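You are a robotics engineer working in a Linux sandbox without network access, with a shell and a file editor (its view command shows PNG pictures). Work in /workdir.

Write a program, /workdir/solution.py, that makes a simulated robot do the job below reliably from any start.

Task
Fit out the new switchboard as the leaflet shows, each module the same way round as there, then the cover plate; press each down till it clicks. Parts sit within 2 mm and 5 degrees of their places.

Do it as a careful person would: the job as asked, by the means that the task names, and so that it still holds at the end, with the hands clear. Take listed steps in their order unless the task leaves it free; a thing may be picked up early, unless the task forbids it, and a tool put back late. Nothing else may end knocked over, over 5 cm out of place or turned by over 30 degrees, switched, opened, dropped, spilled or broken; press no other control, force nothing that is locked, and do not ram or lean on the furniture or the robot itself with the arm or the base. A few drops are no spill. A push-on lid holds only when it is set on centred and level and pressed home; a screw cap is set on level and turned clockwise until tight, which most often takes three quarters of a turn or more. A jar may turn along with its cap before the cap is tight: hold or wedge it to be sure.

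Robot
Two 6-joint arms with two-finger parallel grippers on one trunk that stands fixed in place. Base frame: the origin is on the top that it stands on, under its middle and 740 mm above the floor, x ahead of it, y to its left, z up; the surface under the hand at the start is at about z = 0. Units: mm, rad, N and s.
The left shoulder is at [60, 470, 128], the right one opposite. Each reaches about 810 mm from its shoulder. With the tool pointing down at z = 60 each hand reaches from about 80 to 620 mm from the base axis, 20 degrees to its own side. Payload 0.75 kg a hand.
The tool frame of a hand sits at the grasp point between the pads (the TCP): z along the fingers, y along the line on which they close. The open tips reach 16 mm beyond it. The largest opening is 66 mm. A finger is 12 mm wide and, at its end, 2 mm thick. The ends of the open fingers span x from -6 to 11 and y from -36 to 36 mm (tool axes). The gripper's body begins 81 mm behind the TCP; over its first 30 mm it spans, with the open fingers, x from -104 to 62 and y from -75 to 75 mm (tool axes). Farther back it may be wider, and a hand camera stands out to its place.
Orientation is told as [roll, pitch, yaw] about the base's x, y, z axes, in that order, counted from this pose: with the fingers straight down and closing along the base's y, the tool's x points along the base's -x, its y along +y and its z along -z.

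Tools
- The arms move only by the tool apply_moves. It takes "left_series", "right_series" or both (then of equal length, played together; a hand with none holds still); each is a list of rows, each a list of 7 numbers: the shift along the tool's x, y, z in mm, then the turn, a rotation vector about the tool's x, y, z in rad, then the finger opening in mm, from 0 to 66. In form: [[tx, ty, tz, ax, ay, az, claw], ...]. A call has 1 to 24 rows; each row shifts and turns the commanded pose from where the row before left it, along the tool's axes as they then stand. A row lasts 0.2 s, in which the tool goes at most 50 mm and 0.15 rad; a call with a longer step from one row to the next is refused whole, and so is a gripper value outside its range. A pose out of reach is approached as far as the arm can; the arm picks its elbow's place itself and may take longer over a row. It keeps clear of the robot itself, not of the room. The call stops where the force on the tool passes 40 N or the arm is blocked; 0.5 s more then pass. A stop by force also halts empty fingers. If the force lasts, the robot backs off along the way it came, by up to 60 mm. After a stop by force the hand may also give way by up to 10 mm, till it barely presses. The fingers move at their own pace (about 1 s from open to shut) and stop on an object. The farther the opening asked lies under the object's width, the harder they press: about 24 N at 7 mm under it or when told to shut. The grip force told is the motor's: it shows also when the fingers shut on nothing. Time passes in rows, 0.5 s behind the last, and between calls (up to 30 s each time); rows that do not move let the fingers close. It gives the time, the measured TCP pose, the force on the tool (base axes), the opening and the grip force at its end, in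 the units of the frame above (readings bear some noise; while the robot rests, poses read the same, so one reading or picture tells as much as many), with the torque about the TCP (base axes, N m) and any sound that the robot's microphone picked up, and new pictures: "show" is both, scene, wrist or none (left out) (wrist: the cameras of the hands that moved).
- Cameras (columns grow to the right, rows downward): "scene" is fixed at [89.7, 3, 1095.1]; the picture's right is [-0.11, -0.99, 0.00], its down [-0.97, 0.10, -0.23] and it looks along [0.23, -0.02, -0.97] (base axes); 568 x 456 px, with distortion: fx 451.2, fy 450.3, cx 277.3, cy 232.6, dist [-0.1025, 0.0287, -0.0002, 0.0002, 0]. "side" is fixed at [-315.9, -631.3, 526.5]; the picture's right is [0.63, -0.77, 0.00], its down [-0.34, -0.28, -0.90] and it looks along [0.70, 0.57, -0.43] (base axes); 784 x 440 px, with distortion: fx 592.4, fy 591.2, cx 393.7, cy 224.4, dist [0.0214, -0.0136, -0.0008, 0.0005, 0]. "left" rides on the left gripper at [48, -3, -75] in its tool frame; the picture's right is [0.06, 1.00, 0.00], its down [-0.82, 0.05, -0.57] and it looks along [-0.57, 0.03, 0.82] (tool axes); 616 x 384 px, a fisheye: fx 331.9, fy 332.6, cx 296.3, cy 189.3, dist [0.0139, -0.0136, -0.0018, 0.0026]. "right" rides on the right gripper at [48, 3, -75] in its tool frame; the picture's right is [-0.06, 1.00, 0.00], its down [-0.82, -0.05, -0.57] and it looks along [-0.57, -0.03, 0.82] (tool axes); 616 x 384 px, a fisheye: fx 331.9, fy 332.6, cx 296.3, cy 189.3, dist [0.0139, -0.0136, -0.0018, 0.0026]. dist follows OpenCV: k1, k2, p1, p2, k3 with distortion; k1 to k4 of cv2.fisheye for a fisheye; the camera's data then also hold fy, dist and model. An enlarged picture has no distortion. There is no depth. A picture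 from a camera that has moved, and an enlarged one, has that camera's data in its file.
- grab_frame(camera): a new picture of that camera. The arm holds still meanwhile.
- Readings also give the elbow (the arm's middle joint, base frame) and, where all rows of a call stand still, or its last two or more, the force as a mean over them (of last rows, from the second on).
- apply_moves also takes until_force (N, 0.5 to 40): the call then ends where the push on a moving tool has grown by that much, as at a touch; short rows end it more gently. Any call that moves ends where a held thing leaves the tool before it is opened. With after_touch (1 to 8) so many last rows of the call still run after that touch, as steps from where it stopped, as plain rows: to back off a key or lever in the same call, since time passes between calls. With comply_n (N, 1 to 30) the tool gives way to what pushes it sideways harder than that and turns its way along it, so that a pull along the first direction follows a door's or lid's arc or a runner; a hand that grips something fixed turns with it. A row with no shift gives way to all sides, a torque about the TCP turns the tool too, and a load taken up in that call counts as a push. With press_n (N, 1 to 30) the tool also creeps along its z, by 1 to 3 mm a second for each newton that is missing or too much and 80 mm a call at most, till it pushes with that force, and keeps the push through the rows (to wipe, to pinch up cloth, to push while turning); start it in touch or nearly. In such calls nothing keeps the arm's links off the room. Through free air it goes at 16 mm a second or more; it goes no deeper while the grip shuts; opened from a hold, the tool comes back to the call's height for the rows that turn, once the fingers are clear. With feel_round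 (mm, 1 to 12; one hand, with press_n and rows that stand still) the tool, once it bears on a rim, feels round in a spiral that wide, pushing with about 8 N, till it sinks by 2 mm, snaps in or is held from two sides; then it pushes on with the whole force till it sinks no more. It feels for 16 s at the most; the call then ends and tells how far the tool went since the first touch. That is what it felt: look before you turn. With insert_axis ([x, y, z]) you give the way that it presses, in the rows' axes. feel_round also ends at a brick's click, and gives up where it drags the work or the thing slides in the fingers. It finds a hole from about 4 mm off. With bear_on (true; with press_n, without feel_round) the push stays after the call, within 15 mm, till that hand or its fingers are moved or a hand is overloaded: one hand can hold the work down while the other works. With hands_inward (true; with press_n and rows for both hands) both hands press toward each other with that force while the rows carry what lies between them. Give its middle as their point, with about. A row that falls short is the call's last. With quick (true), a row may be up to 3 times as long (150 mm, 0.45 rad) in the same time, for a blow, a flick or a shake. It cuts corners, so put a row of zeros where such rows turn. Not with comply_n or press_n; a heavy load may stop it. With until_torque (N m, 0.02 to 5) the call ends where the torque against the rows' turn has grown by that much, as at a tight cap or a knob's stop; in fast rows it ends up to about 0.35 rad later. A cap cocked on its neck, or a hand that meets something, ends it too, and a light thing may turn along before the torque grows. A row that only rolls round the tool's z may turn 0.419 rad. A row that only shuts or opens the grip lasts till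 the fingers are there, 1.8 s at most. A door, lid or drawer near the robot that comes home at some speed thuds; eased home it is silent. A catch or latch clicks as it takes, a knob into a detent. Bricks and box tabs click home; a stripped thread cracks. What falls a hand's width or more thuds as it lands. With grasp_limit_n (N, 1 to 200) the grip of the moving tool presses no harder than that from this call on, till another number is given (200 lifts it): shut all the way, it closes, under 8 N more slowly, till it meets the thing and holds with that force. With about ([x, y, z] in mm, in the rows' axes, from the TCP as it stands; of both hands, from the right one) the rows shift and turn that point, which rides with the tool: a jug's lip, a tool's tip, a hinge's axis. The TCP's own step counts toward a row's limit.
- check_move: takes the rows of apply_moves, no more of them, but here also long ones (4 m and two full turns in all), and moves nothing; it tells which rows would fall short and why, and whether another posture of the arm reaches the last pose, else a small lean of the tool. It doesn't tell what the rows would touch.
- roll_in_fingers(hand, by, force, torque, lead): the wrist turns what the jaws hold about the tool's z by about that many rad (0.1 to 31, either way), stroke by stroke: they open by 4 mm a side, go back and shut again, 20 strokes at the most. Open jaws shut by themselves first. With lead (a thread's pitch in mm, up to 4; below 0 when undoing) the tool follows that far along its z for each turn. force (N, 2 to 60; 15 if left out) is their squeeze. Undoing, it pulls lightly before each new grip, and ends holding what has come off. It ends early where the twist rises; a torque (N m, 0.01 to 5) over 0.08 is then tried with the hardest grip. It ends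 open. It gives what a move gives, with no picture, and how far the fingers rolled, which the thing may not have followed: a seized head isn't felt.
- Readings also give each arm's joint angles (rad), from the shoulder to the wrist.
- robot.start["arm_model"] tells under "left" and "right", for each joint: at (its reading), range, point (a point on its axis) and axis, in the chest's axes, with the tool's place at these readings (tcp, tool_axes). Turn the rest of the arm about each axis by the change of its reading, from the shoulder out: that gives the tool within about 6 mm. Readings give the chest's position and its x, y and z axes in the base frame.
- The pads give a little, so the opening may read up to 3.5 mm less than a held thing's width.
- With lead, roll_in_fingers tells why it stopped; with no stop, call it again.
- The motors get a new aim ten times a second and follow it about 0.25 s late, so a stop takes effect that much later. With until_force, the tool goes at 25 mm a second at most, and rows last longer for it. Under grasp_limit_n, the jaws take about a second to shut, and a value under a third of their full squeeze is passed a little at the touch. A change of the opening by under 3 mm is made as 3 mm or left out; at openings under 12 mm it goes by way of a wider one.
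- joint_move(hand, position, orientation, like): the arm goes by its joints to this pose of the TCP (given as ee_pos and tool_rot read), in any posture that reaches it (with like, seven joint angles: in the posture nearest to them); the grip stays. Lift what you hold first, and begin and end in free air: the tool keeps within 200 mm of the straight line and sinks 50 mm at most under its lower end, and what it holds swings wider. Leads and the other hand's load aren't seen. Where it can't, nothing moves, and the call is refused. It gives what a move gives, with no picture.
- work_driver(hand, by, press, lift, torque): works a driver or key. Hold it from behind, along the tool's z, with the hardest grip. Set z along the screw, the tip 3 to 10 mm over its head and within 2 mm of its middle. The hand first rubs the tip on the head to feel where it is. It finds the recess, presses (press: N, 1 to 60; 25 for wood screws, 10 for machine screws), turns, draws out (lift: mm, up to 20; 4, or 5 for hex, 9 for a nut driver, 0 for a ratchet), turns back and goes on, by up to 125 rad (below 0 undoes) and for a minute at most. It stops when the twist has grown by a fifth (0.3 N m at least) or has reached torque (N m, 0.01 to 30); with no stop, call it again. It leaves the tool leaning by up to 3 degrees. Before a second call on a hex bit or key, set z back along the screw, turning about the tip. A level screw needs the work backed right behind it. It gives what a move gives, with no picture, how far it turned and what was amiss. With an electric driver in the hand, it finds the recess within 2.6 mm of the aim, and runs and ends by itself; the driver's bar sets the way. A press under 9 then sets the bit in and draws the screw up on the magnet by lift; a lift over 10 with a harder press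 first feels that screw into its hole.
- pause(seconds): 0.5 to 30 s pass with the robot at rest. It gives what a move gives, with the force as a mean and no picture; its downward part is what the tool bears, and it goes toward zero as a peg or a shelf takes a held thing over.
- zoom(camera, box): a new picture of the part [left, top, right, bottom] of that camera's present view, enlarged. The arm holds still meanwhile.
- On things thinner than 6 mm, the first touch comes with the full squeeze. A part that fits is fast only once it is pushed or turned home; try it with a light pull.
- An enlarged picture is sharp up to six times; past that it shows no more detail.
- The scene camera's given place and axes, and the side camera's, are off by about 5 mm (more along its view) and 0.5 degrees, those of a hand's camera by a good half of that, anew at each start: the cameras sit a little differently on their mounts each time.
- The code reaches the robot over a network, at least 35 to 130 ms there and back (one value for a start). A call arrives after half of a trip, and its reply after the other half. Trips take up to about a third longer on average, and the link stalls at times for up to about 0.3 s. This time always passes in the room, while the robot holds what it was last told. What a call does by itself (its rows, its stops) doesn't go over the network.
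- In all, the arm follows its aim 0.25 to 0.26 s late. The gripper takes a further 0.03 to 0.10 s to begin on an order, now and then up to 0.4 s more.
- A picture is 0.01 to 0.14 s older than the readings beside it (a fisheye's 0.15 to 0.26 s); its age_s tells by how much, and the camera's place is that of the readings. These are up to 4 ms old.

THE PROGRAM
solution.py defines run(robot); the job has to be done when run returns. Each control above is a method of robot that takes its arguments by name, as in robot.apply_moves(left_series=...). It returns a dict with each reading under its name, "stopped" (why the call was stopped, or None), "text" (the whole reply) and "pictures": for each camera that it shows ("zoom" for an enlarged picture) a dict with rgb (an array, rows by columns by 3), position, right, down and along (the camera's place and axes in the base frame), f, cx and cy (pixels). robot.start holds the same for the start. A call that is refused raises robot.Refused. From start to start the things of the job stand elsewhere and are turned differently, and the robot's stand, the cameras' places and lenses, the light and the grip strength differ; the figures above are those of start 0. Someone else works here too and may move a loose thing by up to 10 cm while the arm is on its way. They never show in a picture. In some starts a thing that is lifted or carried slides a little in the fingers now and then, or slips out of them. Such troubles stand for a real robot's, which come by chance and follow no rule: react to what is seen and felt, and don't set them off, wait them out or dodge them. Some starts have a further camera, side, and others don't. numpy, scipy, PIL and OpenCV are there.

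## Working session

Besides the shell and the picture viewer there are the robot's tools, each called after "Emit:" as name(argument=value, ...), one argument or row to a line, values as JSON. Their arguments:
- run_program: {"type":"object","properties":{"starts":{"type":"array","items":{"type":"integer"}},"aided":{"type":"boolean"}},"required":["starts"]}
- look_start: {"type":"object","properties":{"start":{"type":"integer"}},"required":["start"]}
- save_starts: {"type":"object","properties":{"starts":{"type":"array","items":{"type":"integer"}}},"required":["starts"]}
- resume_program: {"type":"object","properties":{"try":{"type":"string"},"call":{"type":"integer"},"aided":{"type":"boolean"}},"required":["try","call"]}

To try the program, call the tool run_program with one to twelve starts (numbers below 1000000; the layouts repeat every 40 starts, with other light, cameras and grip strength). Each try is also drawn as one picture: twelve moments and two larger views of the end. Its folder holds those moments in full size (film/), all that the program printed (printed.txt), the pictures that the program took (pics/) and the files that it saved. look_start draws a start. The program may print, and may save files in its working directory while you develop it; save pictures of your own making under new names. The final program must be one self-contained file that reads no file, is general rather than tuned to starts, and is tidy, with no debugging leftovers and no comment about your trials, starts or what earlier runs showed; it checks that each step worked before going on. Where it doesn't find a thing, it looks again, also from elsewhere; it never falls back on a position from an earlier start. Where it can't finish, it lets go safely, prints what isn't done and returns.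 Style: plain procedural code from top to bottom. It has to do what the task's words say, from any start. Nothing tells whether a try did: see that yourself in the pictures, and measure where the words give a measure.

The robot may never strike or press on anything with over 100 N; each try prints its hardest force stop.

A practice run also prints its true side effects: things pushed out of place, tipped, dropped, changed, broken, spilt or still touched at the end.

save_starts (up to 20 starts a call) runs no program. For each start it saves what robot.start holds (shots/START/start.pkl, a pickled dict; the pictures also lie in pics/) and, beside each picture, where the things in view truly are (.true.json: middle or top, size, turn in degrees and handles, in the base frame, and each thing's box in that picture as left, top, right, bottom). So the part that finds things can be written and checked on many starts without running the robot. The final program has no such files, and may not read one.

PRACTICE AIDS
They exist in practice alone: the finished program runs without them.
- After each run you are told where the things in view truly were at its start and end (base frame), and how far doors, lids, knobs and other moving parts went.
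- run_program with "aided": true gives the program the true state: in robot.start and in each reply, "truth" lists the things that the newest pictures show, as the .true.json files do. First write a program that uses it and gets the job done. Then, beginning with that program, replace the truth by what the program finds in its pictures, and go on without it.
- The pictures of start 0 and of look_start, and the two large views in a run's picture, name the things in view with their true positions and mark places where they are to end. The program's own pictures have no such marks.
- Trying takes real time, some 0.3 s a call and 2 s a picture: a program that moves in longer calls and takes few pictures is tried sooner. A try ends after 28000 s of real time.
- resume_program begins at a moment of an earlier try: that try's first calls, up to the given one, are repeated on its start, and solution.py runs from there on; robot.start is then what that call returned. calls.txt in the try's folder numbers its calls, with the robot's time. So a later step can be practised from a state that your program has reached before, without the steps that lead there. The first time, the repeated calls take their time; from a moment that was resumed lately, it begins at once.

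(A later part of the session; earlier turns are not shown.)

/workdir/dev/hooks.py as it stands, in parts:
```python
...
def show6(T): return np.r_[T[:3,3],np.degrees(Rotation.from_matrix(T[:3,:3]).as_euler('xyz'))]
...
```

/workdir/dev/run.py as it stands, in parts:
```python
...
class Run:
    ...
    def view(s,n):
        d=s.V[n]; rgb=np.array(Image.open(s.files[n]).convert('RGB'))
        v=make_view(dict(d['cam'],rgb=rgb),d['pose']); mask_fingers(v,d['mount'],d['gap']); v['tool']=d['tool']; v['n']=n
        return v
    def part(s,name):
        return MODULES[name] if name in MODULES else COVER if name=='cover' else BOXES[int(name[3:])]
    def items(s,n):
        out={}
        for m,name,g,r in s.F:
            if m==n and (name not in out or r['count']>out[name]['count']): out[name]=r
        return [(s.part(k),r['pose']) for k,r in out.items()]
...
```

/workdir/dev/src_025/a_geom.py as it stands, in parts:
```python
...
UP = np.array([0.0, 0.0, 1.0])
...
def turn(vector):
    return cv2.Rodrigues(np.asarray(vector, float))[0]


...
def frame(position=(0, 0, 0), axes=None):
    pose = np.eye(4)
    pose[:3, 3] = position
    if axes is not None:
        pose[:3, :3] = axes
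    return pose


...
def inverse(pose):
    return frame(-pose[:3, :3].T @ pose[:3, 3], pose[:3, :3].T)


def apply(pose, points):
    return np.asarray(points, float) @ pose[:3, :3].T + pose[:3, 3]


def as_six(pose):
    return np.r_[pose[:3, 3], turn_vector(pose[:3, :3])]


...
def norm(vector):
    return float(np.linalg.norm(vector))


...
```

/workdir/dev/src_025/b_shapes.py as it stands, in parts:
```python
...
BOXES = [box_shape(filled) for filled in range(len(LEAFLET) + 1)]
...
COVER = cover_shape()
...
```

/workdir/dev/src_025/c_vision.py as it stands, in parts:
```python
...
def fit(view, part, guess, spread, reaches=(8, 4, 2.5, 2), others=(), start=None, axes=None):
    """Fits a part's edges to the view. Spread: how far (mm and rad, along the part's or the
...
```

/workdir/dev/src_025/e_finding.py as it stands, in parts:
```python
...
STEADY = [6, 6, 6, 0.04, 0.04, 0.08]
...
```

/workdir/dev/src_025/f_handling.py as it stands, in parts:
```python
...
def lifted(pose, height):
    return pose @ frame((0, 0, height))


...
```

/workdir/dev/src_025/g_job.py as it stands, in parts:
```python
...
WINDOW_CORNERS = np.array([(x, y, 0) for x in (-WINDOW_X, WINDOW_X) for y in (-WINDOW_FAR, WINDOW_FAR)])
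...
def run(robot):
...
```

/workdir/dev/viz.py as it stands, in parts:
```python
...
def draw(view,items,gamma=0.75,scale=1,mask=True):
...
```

```bash
cd /workdir && sed -n '/STEP 9/,$p' runs/025_start58/trace.txt | awk '{k=$1" "$2" "$3; n[k]++; if (n[k]<=3) print}' | cut -c1-190 | head -120
```

```text
#426 fit_module STEP 9 left True
#426 press_loose left left F=2.6
#432    find in 432 cover 1.00/m1.00/c1.00/357 [ 212.7 -302.3   14.8   -3.8    1.9   25.7] | 0.91/m0.91/c1.00/318 [ 207.9 -304.6   15.    -3.8    1.9   25.7]
#435    find in 435 cover 1.00/m1.00/c1.00/318 [ 213.5 -302.3   15.5   -4.     2.    25.5] | 0.84/m0.84/c1.00/257 [ 208.2 -304.9   15.7   -4.     2.    25.5]
#438    fit cover 0.99/m0.89/233 [ 213.6 -301.6   15.4   -4.     1.9   25.5]
#441    fit cover 0.99/m0.89/234 [ 213.7 -301.8   15.4   -4.     2.    25.6]
#444    fit cover 0.98/m0.81/212 [ 213.5 -301.4   15.4   -3.9    2.    25.5]
#445 grasp right cover True gap 20.0 lean -7 held [ 1.8  0.  -4.2  0.2 -7.8  0.1]
#448    fit cover 0.22/m0.15/38 [ 214.1 -300.2  134.2   -3.5    2.7   25.8]
#448    fit cover 0.22/m0.15/38 [ 214.1 -300.2  134.2   -3.5    2.7   25.8]
#448    fit cover 0.20/m0.14/36 [ 214.5 -300.1  131.1   -3.8    2.1   25.8]
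#448 carry_cover right False F=-7.1
#455 put_back right None F=-4.4
#458    find in 458 cover 1.00/m1.00/c1.00/300 [ 214.9 -301.1   15.2   -4.     1.9   25.2] | 0.84/m0.84/c1.00/243 [ 209.7 -303.5   15.4   -4.     2.    25.2]
#461    fit cover 1.00/m0.89/233 [ 214.7 -300.9   15.5   -3.9    1.9   25.2]
#464    fit cover 0.98/m0.83/218 [ 214.7 -300.4   15.4   -3.9    2.    25.2]
#465 grasp right cover True gap 20.0 lean -7 held [-1.6 -0.  -3.9 -0.1 -7.6 -0.1]
#468    fit cover 0.14/m0.10/25 [ 214.3 -300.9  130.8   -4.1    2.    25.5]
#468    fit cover 0.14/m0.10/25 [ 214.3 -300.9  130.8   -4.1    2.    25.5]
#468    fit cover 0.22/m0.15/40 [ 214.5 -301.1  128.3   -3.7    1.6   25.9]
#471 hold_over 80.0 -> [-18.1  -9.2  70.3  -0.5  -0.4  -0.7] F=-4.1
#473    fit cover 0.20/m0.14/36 [240.9  51.4 118.4   0.1  -1.   -9.5]
#473    fit cover 0.20/m0.14/36 [240.9  51.4 118.4   0.1  -1.   -9.5]
#473    fit cover 0.19/m0.13/34 [241.6  51.4 115.6  -0.1  -1.2  -9.5]
#473 observe False held [-1.6 -0.  -3.9 -0.1 -7.6 -0.1] at [-18.1  -8.2  71.2  -0.4  -0.4  -0.7]
#473 line_up right False F=-4.6
#476    find in 476 box10 0.15/m0.07/c0.21/64 [544.  -58.6  49.    0.1   0.5 176.6] | 0.18/m0.02/c0.00/90 [ 187.2   91.2   46.6   -0.6   -1.1 -167.5]
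#479    find in 479 box10 0.29/m0.00/c0.69/32 [211.3  62.9  47.7   0.1   0.2 -23.9] | 0.14/m0.02/c0.72/31 [259.3  48.8  47.    0.6   0.8 -17.5]
#482    find in 482 box10 0.67/m0.34/c1.00/215 [260.6  47.4  55.   -1.8   2.2  -8.3] | 0.32/m0.02/c1.00/11 [407.9 -96.4  46.    0.1   0.1  -3.2]
#485    find in 485 box10 0.49/m0.16/c0.87/61 [260.1  53.3  48.3  -1.5  -1.8 171.3] | 0.23/m0.04/c0.52/31 [   0.3 -113.8   46.9   -0.3    1.   164.1]
#488    find in 488 box10 0.14/m0.04/c0.75/55 [ 535.  -278.7   47.2    0.6   -0.2  176.8] | 0.12/m0.04/c0.75/43 [ 543.5 -279.8   43.     0.1   -0.2  176.9]
#491    find in 491 box10 0.09/m0.02/c1.00/15 [ 73.1  -5.7  47.4   0.    0.1 -24.8] | 0.07/m0.00/c1.00/4 [70.7 38.9 48.5  0.1  0.3 67. ]
#494    find in 494 box10 0.27/m0.19/c0.62/106 [ 221.1 -553.3   47.    -2.3    1.3  166.7] | 0.31/m0.18/c0.54/137 [ 211.8 -553.5   45.4    0.1    2.4  167.2]
#497    find in 497 box10 0.39/m0.18/c0.00/57 [ 218.2 -305.    45.3   -0.8    0.2   -1.6] | 0.12/m0.03/c0.00/18 [  76.9 -115.1   47.1   -0.3   -0.8  -24. ]
#500    find in 500 box10 0.10/m0.03/c0.21/38 [ 547.  -506.1   41.3   -0.     0.   176. ] | 0.05/m0.01/c0.17/7 [ 496.9 -506.2   46.1   -0.3    0.  -179.1]
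#503    find in 503 box10 0.21/m0.05/c1.00/14 [  91.3 -382.4   47.    -0.     0.   156. ] | 0.19/m0.11/c0.23/32 [  46.6 -362.4   46.3   -0.1    0.2  156. ]
#503 seek_box right False F=-4.3
#503 carry_cover right False F=-4.3
#510 put_back right None F=-3.9
#513    find in 513 cover 1.00/m1.00/c1.00/299 [ 214.8 -300.1   15.2   -3.9    2.    25.4] | 0.84/m0.84/c1.00/239 [ 209.7 -302.6   15.5   -3.9    2.    25.4]
#516    fit cover 1.00/m0.87/230 [ 214.6 -299.9   15.3   -3.9    1.9   25.4]
#519    fit cover 0.97/m0.82/216 [ 214.8 -299.5   15.2   -3.9    2.    25.4]
#520 grasp right cover True gap 20.0 lean -7 held [-0.7 -0.  -4.6 -0.2 -7.7 -0.1]
#523    fit cover 0.19/m0.13/33 [ 217.1 -298.2  129.9   -3.5    2.3   25.7]
#523    fit cover 0.19/m0.13/33 [ 217.1 -298.2  129.9   -3.5    2.3   25.7]
#523    fit cover 0.23/m0.16/40 [ 217.3 -298.1  127.    -3.6    2.1   25.7]
#523 carry_cover right False F=-6.0
#530 put_back right None F=-5.3
#533    find in 533 cover 1.00/m1.00/c1.00/306 [ 216.5 -297.1   15.    -3.9    2.    25.6] | 0.85/m0.85/c1.00/247 [ 211.4 -299.5   15.2   -3.8    2.    25.6]
#536    fit cover 1.00/m0.88/231 [ 216.4 -297.1   14.8   -4.     2.    25.5]
#539    fit cover 0.98/m0.82/214 [ 216.3 -296.8   15.1   -3.9    2.    25.6]
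#540 grasp right cover True gap 20.0 lean -7 held [ 0.4  0.  -5.3  0.2 -7.5  0. ]
#543    fit cover 0.22/m0.15/38 [ 217.1 -298.1  134.1   -3.6    1.8   26. ]
#543    fit cover 0.22/m0.15/38 [ 217.1 -298.1  134.1   -3.6    1.8   26. ]
#543    fit cover 0.22/m0.15/38 [ 217.  -298.1  131.    -3.4    2.3   26. ]
#546 hold_over 80.0 -> [-18.2  -6.7  70.2  -0.4  -0.3  -0.3] F=-4.1
#548    fit cover 0.25/m0.16/42 [241.6  53.4 118.3   0.2  -0.6  -9.3]
#548    fit cover 0.25/m0.16/42 [241.6  53.4 118.3   0.2  -0.6  -9.3]
#548    fit cover 0.18/m0.12/31 [241.7  53.6 114.4  -0.3  -0.6  -9.2]
#548    fit box10 0.77/m0.64/364 [260.1  56.1  47.4  -0.1  -0.1  -9.6]
#548 observe True held [ 0.4  0.  -5.3  0.2 -7.5  0. ] at [-17.7  -5.3  70.3  -0.2  -0.3  -0.3]
#549 hold_over 40.0 -> [ 3.8  1.6 40.8  0.2 -0.2 -0.8] F=3.3
#551    fit cover 0.24/m0.16/40 [263.7  57.2  86.5   0.   -1.   -9.6]
#551    fit cover 0.24/m0.16/40 [263.7  57.2  86.5   0.   -1.   -9.6]
#551    fit cover 0.24/m0.17/43 [264.1  57.4  83.2  -0.   -0.   -9.6]
#551    fit box10 0.84/m0.56/320 [260.1  56.   47.6  -0.1   0.4  -9.5]
#551 observe True held [-2.4 -0.1 -5.4 -1.1 11.6  0.6] at [  4.1   1.8  39.6   1.8 -19.7  -1.7]
#552 hold_over 40.0 -> [ 2.6 -6.8 35.2 -0.1 -0.5  1.2] F=1.6
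#554    fit cover 0.27/m0.17/44 [258.6  49.4  75.2  -1.2  18.6  -7.1]
#554    fit cover 0.25/m0.16/42 [260.   48.9  81.5  -1.2  19.   -7.1]
#554    fit cover 0.23/m0.15/40 [259.4  49.1  78.9  -1.2  18.8  -7.1]
#554    fit box10 0.77/m0.46/287 [259.9  56.3  47.7   0.2  -0.   -9.5]
#554 observe True held [-2.2 -0.1 -5.4 -0.9 11.3  0.5] at [ 2.2 -7.  34.1 -0.6  0.4  1.3]
#555 hold_over 40.0 -> [-2.4 -3.9 40.  -0.2  0.4  0.3] F=-2.5
#557    fit cover 0.25/m0.18/46 [253.6  53.4  80.9  -0.8  18.5  -8.1]
#557    fit cover 0.25/m0.17/44 [254.8  52.8  86.7  -0.8  19.   -8.1]
#557    fit cover 0.23/m0.16/41 [254.4  53.   84.6  -0.8  18.9  -8.1]
#557    fit box10 0.75/m0.53/337 [260.   56.3  47.6   0.2   0.1  -9.6]
#557    find in 557 box10 0.72/m0.46/c1.00/322 [260.3  56.4  47.6   0.1  -0.2  -9.3] | 0.21/m0.09/c1.00/81 [250.4  59.8  47.1  -0.    0.  -19.5]
#557 observe True held [-2.3 -0.1 -5.4 -0.9 11.3  0.5] at [-3.4 -4.  40.  -0.2  0.2  0.4]
#558 hold_over 40.0 -> [-0.8 -2.5 40.5  0.2  0.1 -0.3] F=0.4
#560    fit cover 0.20/m0.14/36 [256.7  54.4  81.1  -0.3  18.7  -8.8]
#560    fit cover 0.21/m0.14/36 [257.9  53.9  87.3  -0.4  18.6  -8.5]
#560    fit cover 0.20/m0.13/35 [257.3  54.1  84.9  -0.2  18.8  -8.8]
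#560    fit box10 0.79/m0.54/330 [260.   56.4  47.6   0.2   0.1  -9.4]
#560 observe True held [-2.3 -0.1 -5.4 -0.9 11.3  0.5] at [-0.6 -2.4 40.3  0.2  0.1 -0.4]
#560 line_up right True F=1.4
#560 carry_cover right True F=1.4
#561 hold_over 19.0 -> [ 1.4  0.1 19.9  0.2 -0.1 -0.2] F=1.6
#563    fit cover 0.26/m0.13/34 [259.   56.7  60.7  -0.3  18.4  -8.4]
#563    fit cover 0.25/m0.12/32 [260.2  56.1  66.8  -0.5  18.6  -8.4]
#563    fit cover 0.22/m0.11/29 [259.7  56.4  64.3  -0.3  18.5  -8.4]
#563    fit box10 0.77/m0.44/254 [260.1  56.4  47.7   0.    0.1  -9.6]
#563 observe True held [-2.3 -0.1 -5.4 -0.9 11.3  0.5] at [ 1.2 -0.  19.5  0.4 -0.1 -0.1]
#564 hold_over 19.0 -> [ 1.1 -0.5 16.4  0.2  0.  -0.1] F=2.5
#566    fit cover 0.24/m0.10/27 [258.9  56.   58.1  -0.3  18.7  -8.8]
#566    fit cover 0.23/m0.11/28 [260.   55.6  63.6  -0.5  18.9  -8.4]
#566    fit cover 0.22/m0.10/27 [259.6  55.9  61.2  -0.6  18.6  -8.4]
#566    fit box10 0.77/m0.41/250 [260.3  56.3  47.6  -0.1   0.2  -9.6]
#566 observe True held [-2.3 -0.1 -5.4 -0.9 11.3  0.5] at [ 0.9 -0.5 16.5  0.2 -0.1 -0. ]
#566 line_up right True F=1.7
#567 lay_cover right True F=4.6
#571    fit box10 0.77/m0.86/426 [260.1  56.1  47.9   0.1   0.1  -9.6]
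#571    fit cover 0.84/m0.35/92 [259.9  56.1  49.2   0.2  -0.1  -9.2]
#571    fit cover 0.84/m0.35/92 [259.9  56.1  49.2   0.2  -0.1  -9.2]
#571    fit cover 0.84/m0.35/92 [259.8  56.2  49.3   0.2  -0.1  -9.2]
#571 cover_height right 1.6495756173966762 F=-4.0
#586 press_on right True F=-1.6
#586 seat_cover right True F=-1.6
#586 fit_cover COVER right True
#586 press_loose right right F=-1.6
```

```bash
cd /workdir && sed -n '/STEP 8/,/#432/p' runs/025_start61/trace.txt | cut -c1-200 | head -50
```

```text
#401 fit_module STEP 8 left True
#401    find in 23 blank 0.87/m1.00/c1.00/136 [360.7 320.4  20.    0.8   0.  -91.5] | 1.00/m1.00/c0.85/160 [447.9 371.2  21.    1.    0.9 -91.8]
#401    find in 26 blank 0.98/m1.00/c0.92/138 [448.  370.7  20.5   1.5   0.7 -91.3] | 0.88/m1.00/c1.00/119 [360.4 319.6  19.5   0.9  -0.5 -92. ]
#401 plan direct 0.4 None
#405    find in 405 blank 0.75/m1.00/c1.00/90 [359.1 320.3  21.6   0.4   0.  -91.3] | 0.52/m1.00/c1.00/62 [365.9 320.   21.2   0.5   0.1 -91.4]
#408    find in 408 blank 0.99/m1.00/c1.00/121 [359.  319.9  21.7   0.1  -2.  -91.4] | 0.71/m1.00/c1.00/87 [362.5 319.9  22.4   1.3  -2.1 -91.4]
#408 confirm_module left [359.  319.9  21.7   0.1  -2.  -91.4] F=-1.4
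#408 plan direct 0.4 None
#411    fit blank 0.00/m1.00/0 [359.  320.   21.7   0.1  -2.  -91.4]
#412 grasp left blank False gap 60.3 lean 7 held None
#412 plan direct 0.4 None
#416    find in 416 blank 0.28/m1.00/c0.23/40 [ 366.6  250.4   23.8    0.2   -0.  -102.1] | 0.22/m1.00/c0.16/31 [ 373.8  247.7   18.7   -0.1    0.2 -100. ]
#416 confirm_module left None F=1.3
#416    find in 23 blank 0.87/m1.00/c1.00/136 [360.6 320.4  20.    0.8   0.  -91.5] | 0.99/m1.00/c0.85/159 [447.8 371.2  21.    1.    0.9 -91.8]
#416    find in 26 blank 0.98/m1.00/c0.92/138 [448.  370.7  20.5   1.5   0.7 -91.3] | 0.88/m1.00/c1.00/119 [360.4 319.6  19.5   0.9  -0.5 -92. ]
#416 plan direct 0.4 None
#419    find in 419 blank 0.44/m1.00/c0.00/44 [302.2 288.5  19.9   0.1   3.1 178.7] | 0.38/m1.00/c0.00/44 [302.3 292.5  20.    0.    3.1 178.5]
#419 confirm_module left None F=3.5
#426    find in 423 blank 0.72/m1.00/c1.00/67 [ 368.2  225.    22.8    0.2    1.5 -103.5] | 0.72/m1.00/c1.00/67 [ 369.9  224.2   21.1    0.4    1.5 -103.3]
#426    find in 426 blank 0.92/m1.00/c1.00/127 [ 370.2  225.1   21.3    0.3    1.3 -101.8] | 0.91/m1.00/c1.00/127 [ 370.9  225.1   20.6    0.4    1.2 -101.9]
#426 plan direct 0.4 None
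#429    find in 429 blank 0.82/m1.00/c1.00/97 [ 369.9  225.4   21.6    0.7    0.  -101.8] | 0.61/m1.00/c1.00/72 [ 375.5  224.2   21.5    0.5    0.  -101.8]
#429 confirm_module left [ 369.9  225.4   21.6    0.7    0.  -101.8] F=-1.1
#429 plan direct 0.4 None
#432    fit blank 0.81/m1.00/96 [ 370.4  225.6   22.3    0.8   -0.1 -101.6]
```

```bash
cd /workdir && python3 -W ignore -c "
exec(open('/workdir/dev/run.py').read()); R=Run('025_start58')
ims=[]
for n in (444,448,548,563):
    v=R.view(n); it=[(R.part(nm),r['pose']) for m,nm,g,r in R.F if m==n and nm=='cover'][:1]
    ims.append(np.hstack([draw(v,[],scale=1,mask=False),draw(v,it,scale=1,mask=False)]))
cv2.imwrite('v/a.png',np.vstack(ims))
print(show6(R.V[448]['mount']) if 0 else R.V[448]['mount'].round(3), R.V[448]['gap'])
"; grep calibrate runs/025_start58/trace.txt | cut -c1-200
```

```text
[[ -0.06  -0.81  -0.58  49.17]
 [  1.    -0.05  -0.04   3.92]
 [ -0.    -0.58   0.82 -75.39]
 [  0.     0.     0.     1.  ]] 20.3
#1 calibrate_camera right True F=1.6
#13 calibrate_joints True [ 0.  -0.2  0.   1.9  2.5  0.2] [259.8  56.2  47.    0.    0.   -9.6]
#14 calibrate_camera left True F=3.8
#23 calibrate_joints True [-0.  -0.3 -0.1  4.1  2.7  2.2] [254.2  44.6  47.    0.    0.  -12. ]
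```

View /workdir/v/a.png

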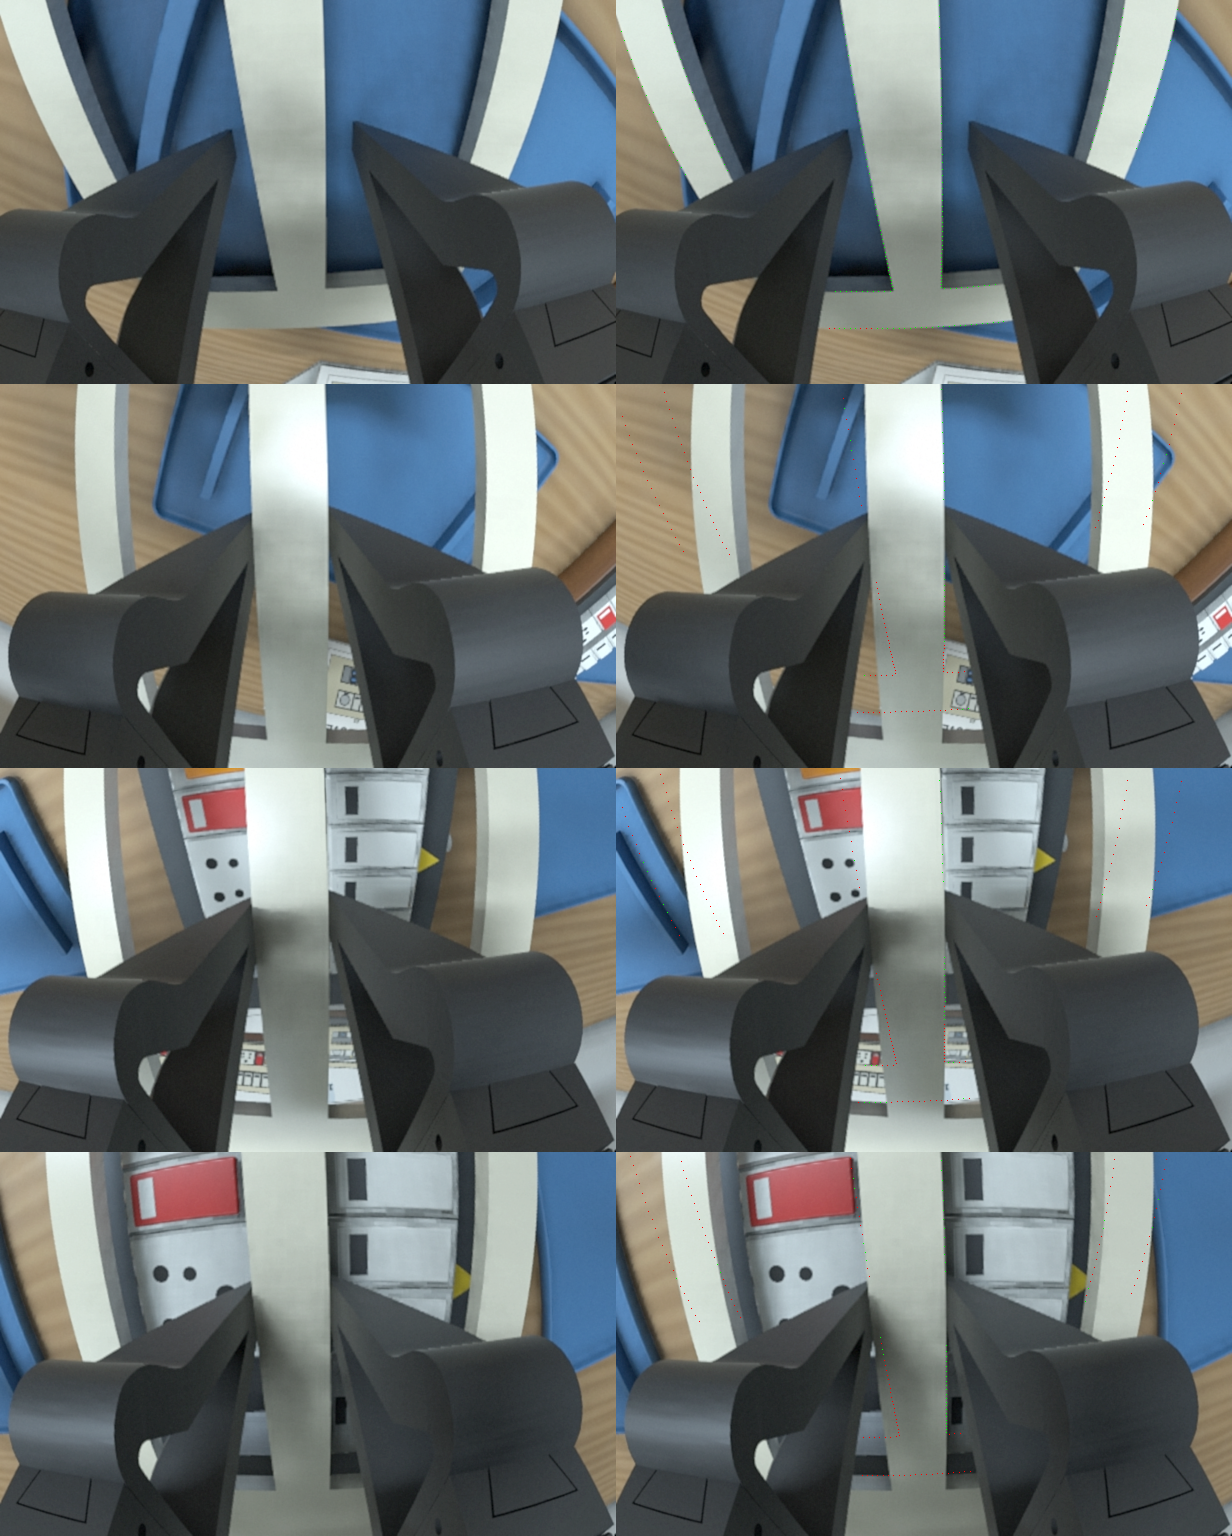

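```bash
cd /workdir && sed -n '445,456p;465,470p;520,522p;540,546p' runs/025_start58/replies.txt | cut -c1-250; python3 - <<'E'
from PIL import Image
import glob
fs=sorted(glob.glob('/workdir/runs/025_start58/film/*.png'))[-3:]
ims=[Image.open(f).convert('RGB') for f in fs]; print([m.size for m in ims],fs)
ims=[m.resize((m.width*3//2,m.height*3//2),Image.LANCZOS) for m in ims[:2]]
o=Image.new('RGB',(sum(m.width for m in ims),ims[0].height))
x=0
for m in ims: o.paste(m,(x,0)); x+=m.width
o.save('/workdir/v/a.png')
E
```

```text
#445 t=497.9 w=0.0+1.7 apply_moves right rows=1 claw=0 p=[223.6, -294.1, 27.2] rot=[-0.068, -0.14, 0.489] F=[-1.6, -2.1, 3.3] gap=20.0 grip=26.6 q=[0.922, -0.182, 0.0, 2.524, -0.185, 0.709, 0.574]
#446 t=499.7 w=0.0+2.8 apply_moves right rows=6 claw=0 p=[226.5, -294.2, 146.0] rot=[-0.078, -0.143, 0.473] F=[0.5, 0.4, -6.2] gap=20.3 grip=25.9 q=[0.922, -0.414, 0.0, 2.267, -0.141, 1.197, 0.499]
#447 t=500.8 w=0.0+1.3 pause 
#448 t=None w=0.0+1.7 grab_frame right
#449 t=502.5 w=0.9+2.2 apply_moves right rows=1 claw=0 p=[227.5, -288.3, 121.5] rot=[-0.072, -0.152, 0.47] F=[0.5, 0.2, 2.4] gap=20.3 grip=26.4 q=[0.932, -0.372, 0.0, 2.321, -0.148, 1.094, 0.529]
#450 t=504.3 w=0.0+4.4 apply_moves right rows=6 claw=0 p=[222.2, -294.8, 48.2] rot=[-0.07, -0.143, 0.492] F=[-1.4, 1.1, 4.5] gap=20.0 grip=25.9 q=[0.927, -0.25, 0.0, 2.496, -0.171, 0.801, 0.55]
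#451 t=505.5 w=0.0+1.9 apply_moves right rows=3 claw=0 p=[224.0, -293.7, 34.0] rot=[-0.066, -0.143, 0.496] F=[0.5, 0.7, 5.6] gap=20.0 grip=25.7 q=[0.922, -0.202, 0.0, 2.515, -0.178, 0.733, 0.557]
#452 t=506.6 w=0.0+1.7 apply_moves right rows=3 claw=0 p=[224.1, -294.2, 27.5] rot=[-0.063, -0.145, 0.487] F=[-1.4, 0.0, 11.9] gap=20.0 grip=26.3 q=[0.918, -0.185, 0.0, 2.527, -0.183, 0.702, 0.569]
#453 t=507.4 w=0.0+1.1 apply_moves right rows=1 claw=0 p=[224.3, -294.1, 27.6] rot=[-0.063, -0.147, 0.487] F=[0.1, 1.4, 3.5] gap=20.0 grip=25.9 q=[0.918, -0.185, 0.0, 2.527, -0.185, 0.702, 0.571]
#454 t=508.6 w=0.0+1.2 apply_moves right rows=1 claw=37 p=[224.5, -294.0, 27.5] rot=[-0.059, -0.149, 0.48] F=[1.8, 2.8, 0.1] gap=36.9 grip=0.1 q=[0.915, -0.185, 0.0, 2.529, -0.18, 0.698, 0.571]
#455 t=510.2 w=0.0+1.5 apply_moves right rows=5 claw=37 p=[227.4, -295.4, 128.5] rot=[-0.07, -0.154, 0.468] F=[0.6, 1.5, -4.4] gap=36.9 grip=0.0 q=[0.913, -0.403, 0.0, 2.321, -0.143, 1.119, 0.506]
#456 t=511.0 w=0.0+0.8 apply_moves right rows=1 claw=66 p=[224.4, -289.5, 131.3] rot=[-0.08, -0.143, 0.468] F=[-2.8, -4.8, -2.9] gap=66.0 grip=0.1 q=[0.944, -0.386, 0.0, 2.297, -0.15, 1.147, 0.538]
#465 t=519.2 w=0.0+1.2 apply_moves right rows=1 claw=0 p=[221.8, -293.3, 28.0] rot=[-0.063, -0.143, 0.482] F=[0.6, -0.5, 4.8] gap=20.0 grip=26.1 q=[0.929, -0.188, 0.0, 2.529, -0.183, 0.709, 0.585]
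#466 t=520.8 w=0.0+1.9 apply_moves right rows=5 claw=0 p=[223.3, -296.2, 144.3] rot=[-0.08, -0.149, 0.466] F=[1.1, 0.6, -6.1] gap=20.3 grip=25.6 q=[0.93, -0.426, 0.0, 2.283, -0.148, 1.192, 0.517]
#467 t=521.9 w=0.0+1.3 pause 
#468 t=None w=0.0+1.3 grab_frame right
#469 t=524.1 w=1.0+2.5 apply_moves right rows=3 claw=0 p=[273.9, -203.5, 136.7] rot=[-0.08, -0.143, 0.471] F=[-4.3, -5.3, -3.5] gap=20.3 grip=26.1 q=[0.976, -0.066, 0.0, 1.969, -0.152, 1.157, 0.565]
#470 t=525.9 w=0.0+1.9 apply_moves right rows=6 claw=0 p=[282.1, -204.9, 142.5] rot=[0.016, -0.176, -0.15] F=[0.6, 0.8, -6.9] gap=20.3 grip=26.1 q=[0.96, -0.063, 0.0, 1.946, -0.164, 1.171, 1.166]
#520 t=612.1 w=0.0+1.5 apply_moves right rows=1 claw=0 p=[222.1, -292.1, 27.5] rot=[-0.072, -0.141, 0.49] F=[-0.6, -0.4, 2.1] gap=20.0 grip=25.8 q=[0.935, -0.18, 0.0, 2.522, -0.194, 0.712, 0.592]
#521 t=613.9 w=0.0+3.2 apply_moves right rows=6 claw=0 p=[226.6, -293.7, 141.6] rot=[-0.082, -0.146, 0.47] F=[0.4, 0.4, -6.0] gap=20.3 grip=25.7 q=[0.927, -0.408, 0.0, 2.278, -0.15, 1.18, 0.515]
#522 t=615.0 w=0.0+1.6 pause 
#540 t=633.9 w=0.0+1.7 apply_moves right rows=1 claw=0 p=[225.6, -290.6, 26.5] rot=[-0.065, -0.14, 0.486] F=[1.3, 1.9, 5.2] gap=20.0 grip=25.9 q=[0.92, -0.166, 0.0, 2.512, -0.18, 0.705, 0.571]
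#541 t=635.6 w=0.0+3.2 apply_moves right rows=6 claw=0 p=[228.2, -292.7, 145.9] rot=[-0.075, -0.14, 0.471] F=[0.0, 1.3, -5.5] gap=20.0 grip=25.9 q=[0.915, -0.405, 0.0, 2.26, -0.136, 1.197, 0.492]
#542 t=636.7 w=0.0+1.3 pause 
#543 t=None w=0.0+1.5 grab_frame right
#544 t=638.9 w=0.8+3.3 apply_moves right rows=3 claw=0 p=[271.1, -203.4, 136.0] rot=[-0.075, -0.138, 0.475] F=[-3.1, -5.2, -3.6] gap=20.0 grip=26.1 q=[0.977, -0.068, 0.0, 1.972, -0.143, 1.157, 0.559]
#545 t=640.6 w=0.0+2.6 apply_moves right rows=6 claw=0 p=[282.9, -204.1, 143.6] rot=[0.023, -0.174, -0.145] F=[-1.2, -1.3, -5.2] gap=20.0 grip=26.4 q=[0.956, -0.065, 0.0, 1.943, -0.157, 1.168, 1.154]
#546 t=642.6 w=0.0+3.8 apply_moves right rows=7 claw=0 p=[251.1, 59.3, 128.0] rot=[0.032, -0.174, -0.169] F=[-3.9, -14.2, -4.1] gap=20.0 grip=25.9 q=[1.285, 0.777, 0.0, 0.714, -0.169, 1.599, 1.442]
[(640, 400), (640, 400), (640, 400)] ['/workdir/runs/025_start58/film/09_517s.png', '/workdir/runs/025_start58/film/10_607s.png', '/workdir/runs/025_start58/film/11_696s.png']
```

View /workdir/v/a.png

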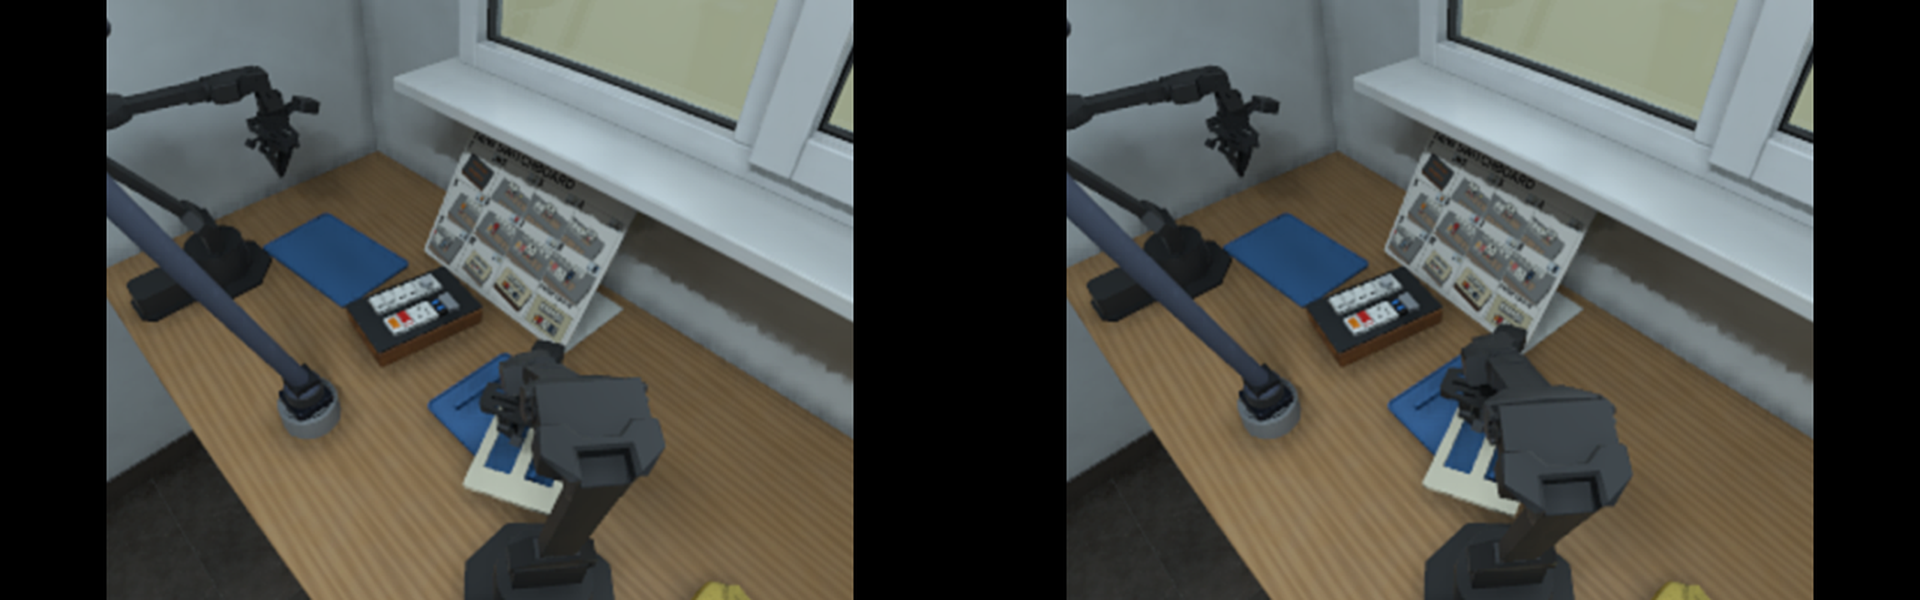

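```bash
cd /workdir && cat > dev/t_swing.py <<'E'
exec(open('/workdir/dev/run.py').read())
import re,sys
rows=[]
for d in sorted(glob.glob('/workdir/runs/02[0125]_start*')):
    R=Run(d); T=open(d+'/trace.txt').read().split('\n')
    gs=[int(l.split()[0][1:]) for l in T if 'grasp' in l and 'cover True' in l]
    for g in gs:
        before=[(m,r) for m,nm,gu,r in R.F if nm=='cover' and m<=g][-1]
        n=min(m for m in R.V if m>g)
        after=[r for m,nm,gu,r in R.F if nm=='cover' and m==n]
        if not after: continue
        sh=np.array([60,-470 if R.V[n]['name']=='right' else 470])
        dist=np.linalg.norm(apply(before[1]['pose'],COVER['edges'][:,:3])[:,:2]-sh,axis=1).min()
        rows.append((dist,d[-12:],n,after[0]['share'],max(r['share'] for r in after)))
for r in sorted(rows): print('%.0f %s %d first %.2f best %.2f'%r)
E
python3 -W ignore dev/t_swing.py
```

```text
101 /020_start18 435 first 0.16 best 0.42
101 /025_start58 448 first 0.22 best 0.32
103 /025_start58 468 first 0.14 best 0.42
104 /025_start58 523 first 0.19 best 0.35
106 /025_start58 543 first 0.22 best 0.45
120 /020_start39 469 first 0.84 best 0.84
121 /025_start64 418 first 0.96 best 0.96
121 /020_start24 432 first 1.00 best 1.00
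133 /021_start52 423 first 0.76 best 0.76
134 /020_start28 473 first 0.84 best 0.84
137 /020_start14 401 first 0.92 best 0.92
138 /025_start55 400 first 0.98 best 0.98
138 /025_start54 402 first 0.91 best 0.91
138 /020_start21 440 first 0.89 best 0.89
138 /020_start15 591 first 0.87 best 0.87
138 /025_start61 486 first 0.85 best 0.85
138 /021_start45 558 first 0.89 best 0.89
141 /020_start37 416 first 0.88 best 0.88
143 /021_start23 381 first 0.99 best 0.99
144 /022_start47 440 first 0.30 best 0.88
144 /025_start63 399 first 0.99 best 0.99
145 /025_start62 394 first 1.00 best 1.00
148 /022_start50 469 first 0.97 best 0.97
149 /020_start10 492 first 0.94 best 0.94
156 /022_start40 437 first 0.88 best 0.88
159 /022_start48 406 first 0.88 best 0.88
159 s/020_start8 433 first 1.00 best 1.00
162 /022_start42 441 first 0.93 best 0.93
163 /025_start60 421 first 0.93 best 0.93
163 /022_start46 395 first 0.88 best 0.88
165 /021_start27 437 first 1.00 best 1.00
167 /025_start57 411 first 0.98 best 0.98
168 /022_start49 434 first 0.92 best 0.92
169 /020_start25 430 first 0.96 best 0.96
174 /022_start51 410 first 0.93 best 0.93
176 /021_start32 421 first 0.93 best 0.93
179 /021_start33 596 first 0.96 best 0.96
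181 025_start115 424 first 0.96 best 0.96
182 /022_start43 472 first 0.88 best 0.88
186 s/020_start4 420 first 0.84 best 0.84
187 /022_start44 399 first 0.84 best 0.84
209 /021_start38 409 first 0.17 best 0.98
218 /025_start56 568 first 0.77 best 0.77
219 /021_start36 535 first 0.89 best 0.91
232 /021_start31 503 first 0.82 best 0.82
244 /021_start34 392 first 0.86 best 0.86
245 /025_start59 418 first 0.77 best 0.78
246 /022_start41 503 first 0.78 best 0.78
319 /021_start53 403 first 0.83 best 0.83
```

```bash
cd /workdir && cat > dev/t_swing2.py <<'E'
exec(open('/workdir/dev/run.py').read())
import time
def trial(R,n,reaches,count):
    v=R.view(n); gripped=[g for m,nm,g,r in R.F if m==n and nm=='cover'][0]; axes=v['tool'][:3,:3]
    t=time.time()
    rs=[fit(v,COVER,gripped,[6,0.7,8,0.015,0.3,0.015],reaches,(),frame(gripped[:3,3]+x*axes[:,0]-drop*UP,turn(s*axes[:,1])@gripped[:3,:3]),axes) for x in (-5,0,5) for drop in (0,4,8,12) for s in np.linspace(-0.54,0.54,count)]
    b=max(rs,key=lambda r:r['share']+0.3*r['marks'])
    return '%.2f n%d sw%.0f %.1fs'%(b['share'],sum(r['share']>0.8 for r in rs),np.degrees(as_six(inverse(gripped)@b['pose'])[4]),time.time()-t)
for run,ns in (('025_start58',(448,468,473,523,543,548,551)),('020_start18',(435,)),('022_start47',(440,)),('021_start38',(409,))):
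    R=Run(run)
    for n in ns: print(run,n,[trial(R,n,re,c) for re,c in (((6,3,2,2),7),((6,3,2,2),19),((16,8,4,2,2),7),((12,6,3,2,2),13))])
E
python3 -W ignore dev/t_swing2.py
```

```text
025_start58 448 ['0.32 n0 sw-39 0.8s', '0.32 n0 sw-39 2.4s', '0.39 n0 sw-35 1.2s', '0.34 n0 sw-31 2.1s']
025_start58 468 ['0.42 n0 sw-33 0.9s', '0.42 n0 sw-33 2.3s', '0.49 n0 sw-32 1.2s', '0.50 n0 sw-32 2.1s']
025_start58 473 ['0.39 n0 sw-32 0.9s', '0.40 n0 sw-30 2.4s', '0.41 n0 sw-30 1.1s', '0.43 n0 sw-32 2.1s']
025_start58 523 ['0.35 n0 sw-35 0.8s', '0.35 n0 sw-35 2.2s', '0.47 n0 sw-31 1.1s', '0.47 n0 sw-31 1.9s']
025_start58 543 ['0.45 n0 sw-27 0.8s', '0.45 n0 sw-27 2.3s', '0.45 n0 sw-26 1.2s', '0.44 n0 sw-27 2.1s']
025_start58 548 ['0.47 n0 sw-23 1.0s', '0.47 n0 sw-25 2.6s', '0.52 n0 sw-24 1.3s', '0.50 n0 sw-24 2.2s']
025_start58 551 ['0.83 n3 sw-19 0.8s', '0.84 n8 sw-19 2.4s', '0.83 n9 sw-19 1.2s', '0.83 n10 sw-19 2.1s']
020_start18 435 ['0.42 n0 sw-34 0.9s', '0.42 n0 sw-34 2.3s', '0.56 n0 sw-34 1.2s', '0.53 n0 sw-34 2.1s']
022_start47 440 ['0.89 n23 sw0 0.9s', '0.89 n75 sw0 2.4s', '0.89 n60 sw0 1.1s', '0.89 n90 sw0 2.0s']
021_start38 409 ['0.98 n9 sw-1 0.9s', '0.98 n32 sw-1 2.5s', '0.98 n22 sw-1 1.3s', '0.98 n41 sw-1 2.2s']
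```

```bash
cd /workdir && cat > dev/t_ch.py <<'E'
exec(open('/workdir/dev/run.py').read())
for d in sorted(glob.glob('/workdir/runs/02[0125]_start*')):
    R=Run(d); T=open(d+'/trace.txt').read().split('\n')
    for n in [int(l.split()[0][1:]) for l in T if ' cover_height' in l]:
        if n not in R.V: continue
        box=[r for m,nm,g,r in R.F if m==n and nm=='box10'][0]; g=[g for m,nm,g,r in R.F if m==n and nm=='box10'][0]
        v=R.view(n); out=[]
        for oth in ([(BOXES[-1],g)],()):
            r=max((fit(v,COVER,lifted(g,z),STEADY,others=oth) for z in (0,4,8,12)),key=lambda r:r['share'])
            out.append('%.2f/%d h%.1f'%(r['share'],r['count'],apply(inverse(box['pose'])@r['pose'],WINDOW_CORNERS)[:,2].max()))
        print(d[-11:],n,'box %.2f'%box['share'],out)
E
python3 -W ignore dev/t_ch.py
```

```text
020_start10 514 box 0.80 ['1.00/100 h1.3', '0.99/281 h1.5']
020_start14 417 box 0.82 ['1.00/103 h1.7', '0.92/272 h1.7']
020_start15 607 box 0.80 ['1.00/99 h2.2', '0.97/271 h2.2']
020_start18 454 box 0.82 ['0.99/185 h2.0', '0.92/286 h2.1']
020_start21 456 box 0.78 ['0.99/99 h1.6', '0.95/266 h1.7']
020_start24 451 box 0.79 ['1.00/101 h2.4', '0.94/275 h2.3']
020_start25 449 box 0.80 ['1.00/99 h1.9', '0.97/273 h2.0']
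020_start28 495 box 0.75 ['1.00/153 h3.0', '0.93/255 h2.7']
020_start37 432 box 0.80 ['1.00/147 h1.2', '0.87/252 h1.3']
020_start39 491 box 0.78 ['1.00/144 h1.6', '0.94/304 h1.8']
/020_start4 439 box 0.78 ['1.00/138 h2.0', '0.93/264 h1.9']
/020_start8 449 box 0.80 ['1.00/130 h2.3', '1.00/279 h1.9']
021_start23 397 box 0.79 ['1.00/146 h2.5', '1.00/288 h2.4']
021_start27 459 box 0.81 ['1.00/102 h1.3', '1.00/286 h1.3']
021_start31 528 box 0.81 ['1.00/99 h1.4', '0.95/269 h1.6']
021_start32 437 box 0.82 ['1.00/144 h1.8', '1.00/285 h1.7']
021_start33 618 box 0.81 ['1.00/99 h1.4', '0.91/254 h1.4']
021_start34 412 box 0.82 ['0.99/101 h2.9', '0.89/260 h3.5']
021_start36 560 box 0.81 ['1.00/98 h1.8', '0.99/265 h2.1']
021_start38 429 box 0.82 ['0.79/78 h1.7', '0.89/246 h1.8']
021_start45 580 box 0.79 ['0.98/97 h1.4', '0.91/250 h1.6']
021_start52 439 box 0.89 ['1.00/96 h2.3', '0.98/262 h2.6']
021_start53 420 box 0.81 ['0.99/103 h1.8', '0.99/288 h1.7']
022_start40 457 box 0.79 ['1.00/98 h1.7', '0.98/271 h2.0']
022_start41 525 box 0.78 ['1.00/102 h1.8', '1.00/287 h2.1']
022_start42 460 box 0.79 ['1.00/100 h1.4', '0.98/276 h1.3']
022_start43 494 box 0.81 ['1.00/102 h2.0', '0.99/283 h2.3']
022_start44 421 box 0.79 ['1.00/97 h1.4', '0.90/245 h1.5']
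022_start46 412 box 0.83 ['1.00/149 h3.4', '0.99/281 h3.2']
022_start47 464 box 0.74 ['1.00/103 h1.7', '0.97/296 h1.6']
022_start48 425 box 0.77 ['1.00/98 h1.8', '0.87/236 h1.9']
022_start49 459 box 0.84 ['1.00/112 h3.3', '1.00/287 h3.6']
022_start50 488 box 0.80 ['1.00/98 h1.4', '0.92/255 h1.4']
022_start51 429 box 0.79 ['0.99/162 h1.8', '1.00/291 h1.8']
25_start115 449 box 0.77 ['0.89/85 h2.1', '0.87/239 h1.6']
025_start54 418 box 0.85 ['1.00/149 h1.2', '0.83/246 h1.2']
025_start55 422 box 0.78 ['1.00/99 h2.4', '0.92/258 h2.2']
025_start56 591 box 0.81 ['1.00/121 h2.7', '0.96/269 h2.7']
025_start57 433 box 0.78 ['1.00/98 h2.2', '0.98/272 h2.3']
025_start58 571 box 0.77 ['0.84/92 h1.6', '0.89/283 h1.5']
025_start59 437 box 0.83 ['0.59/60 h2.2', '0.78/214 h2.0']
025_start60 440 box 0.76 ['0.64/72 h2.3', '0.74/200 h2.4']
025_start61 505 box 0.80 ['0.99/126 h1.5', '0.98/283 h1.7']
025_start62 416 box 0.80 ['1.00/104 h2.0', '1.00/281 h2.4']
025_start63 418 box 0.82 ['1.00/100 h2.6', '0.96/273 h3.0']
025_start64 437 box 0.76 ['0.99/102 h1.6', '0.97/283 h1.5']
```

```bash
cd /workdir && cat > dev/t_faint.py <<'E'
exec(open('/workdir/dev/run.py').read())
from collections import defaultdict
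for d in sorted(glob.glob('/workdir/runs/02[0125]_start*')):
    R=Run(d); by=defaultdict(list)
    for m,nm,g,r in R.F:
        if not nm.startswith('box'): by[m,nm].append((g,r))
    for (m,nm),rs in by.items():
        if len(rs)>=90 and 'colour' not in rs[0][1]:
            a=max(rs[:6],key=lambda e:e[1]['share']+0.3*e[1]['marks']); b=max(rs[6:90],key=lambda e:e[1]['share']+0.3*e[1]['marks'])
            print(d[-11:],m,nm,'slid %.2f swung %.2f'%(a[1]['share'],b[1]['share']),np.round(as_six(inverse(b[0])@b[1]['pose'])*[1,1,1,57,57,57]))
E
python3 -W ignore dev/t_faint.py
```

```text
020_start18 435 cover slid 0.26 swung 0.42 [  3.  -0.  -1.   1. -34.  -1.]
020_start18 440 cover slid 0.18 swung 0.40 [ -1.  -0.  -6.   0. -33.  -0.]
020_start18 443 cover slid 0.18 swung 0.81 [  0.  -0.   0.   0. -20.   0.]
020_start18 446 cover slid 0.23 swung 0.86 [  1.  -0.   0.   0. -19.   0.]
020_start18 449 cover slid 0.22 swung 0.97 [  0.   0.   0.   0. -20.   0.]
020_start21 70 white slid 0.59 swung 0.97 [ 1.  0. -4.  0. -6.  0.]
020_start21 73 white slid 0.57 swung 0.97 [ 1.  0. -4.  0. -6.  0.]
021_start31 339 red slid 0.35 swung 0.98 [ 1.  0.  3. -0.  0.  0.]
021_start36 141 white slid 0.43 swung 0.84 [-1.  0.  1.  0.  2. -0.]
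021_start45 192 fan slid 0.41 swung 0.86 [-0. -0. -6.  0.  5. -0.]
022_start41 282 pilot slid 0.38 swung 0.95 [ 1.  0.  1.  0. -0. -0.]
022_start48 156 white slid 0.28 swung 0.96 [ 1.  0.  2.  1. -0. -0.]
022_start48 364 blank slid 0.53 swung 0.64 [ 1.  0.  2. -0.  4.  0.]
025_start56 68 white slid 0.25 swung 0.97 [-1.  0.  3. -0.  0. -0.]
025_start57 187 fan slid 0.52 swung 0.96 [ 0.  0. -5.  0.  6.  0.]
025_start58 448 cover slid 0.24 swung 0.32 [ -4.  -0.  -2.   0. -38.  -1.]
025_start58 468 cover slid 0.23 swung 0.42 [  1.  -0.  -0.   1. -33.  -0.]
025_start58 473 cover slid 0.23 swung 0.39 [  3.  -0.  -0.   0. -32.  -1.]
025_start58 523 cover slid 0.23 swung 0.35 [ -4.  -0.  -1.   0. -35.  -1.]
025_start58 543 cover slid 0.26 swung 0.45 [  2.  -0.  -3.   1. -26.  -1.]
025_start58 548 cover slid 0.25 swung 0.47 [ -8.  -0.  -7.   1. -23.  -1.]
025_start58 551 cover slid 0.26 swung 0.83 [  1.  -0.   1.   1. -19.  -1.]
025_start58 554 cover slid 0.29 swung 0.90 [  1.  -0.   1.   1. -19.  -1.]
025_start58 557 cover slid 0.25 swung 0.90 [  1.  -0.   1.   1. -19.  -1.]
025_start58 560 cover slid 0.24 swung 0.88 [  1.  -0.   1.   1. -19.  -1.]
025_start58 563 cover slid 0.26 swung 0.97 [  1.   0.   1.   1. -19.  -1.]
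025_start58 566 cover slid 0.26 swung 0.98 [  1.   0.   1.   1. -19.  -0.]
025_start62 43 white slid 0.57 swung 0.96 [ 1. -0. -2. -0. -5.  0.]
025_start62 46 white slid 0.52 swung 0.98 [ 1. -0. -2. -0. -6.  0.]
025_start62 286 socket slid 0.36 swung 0.95 [ 1.  0.  2.  1. -0. -0.]
025_start64 230 pilot slid 0.30 swung 0.93 [ 1.  0.  2.  0. -0.  0.]
```

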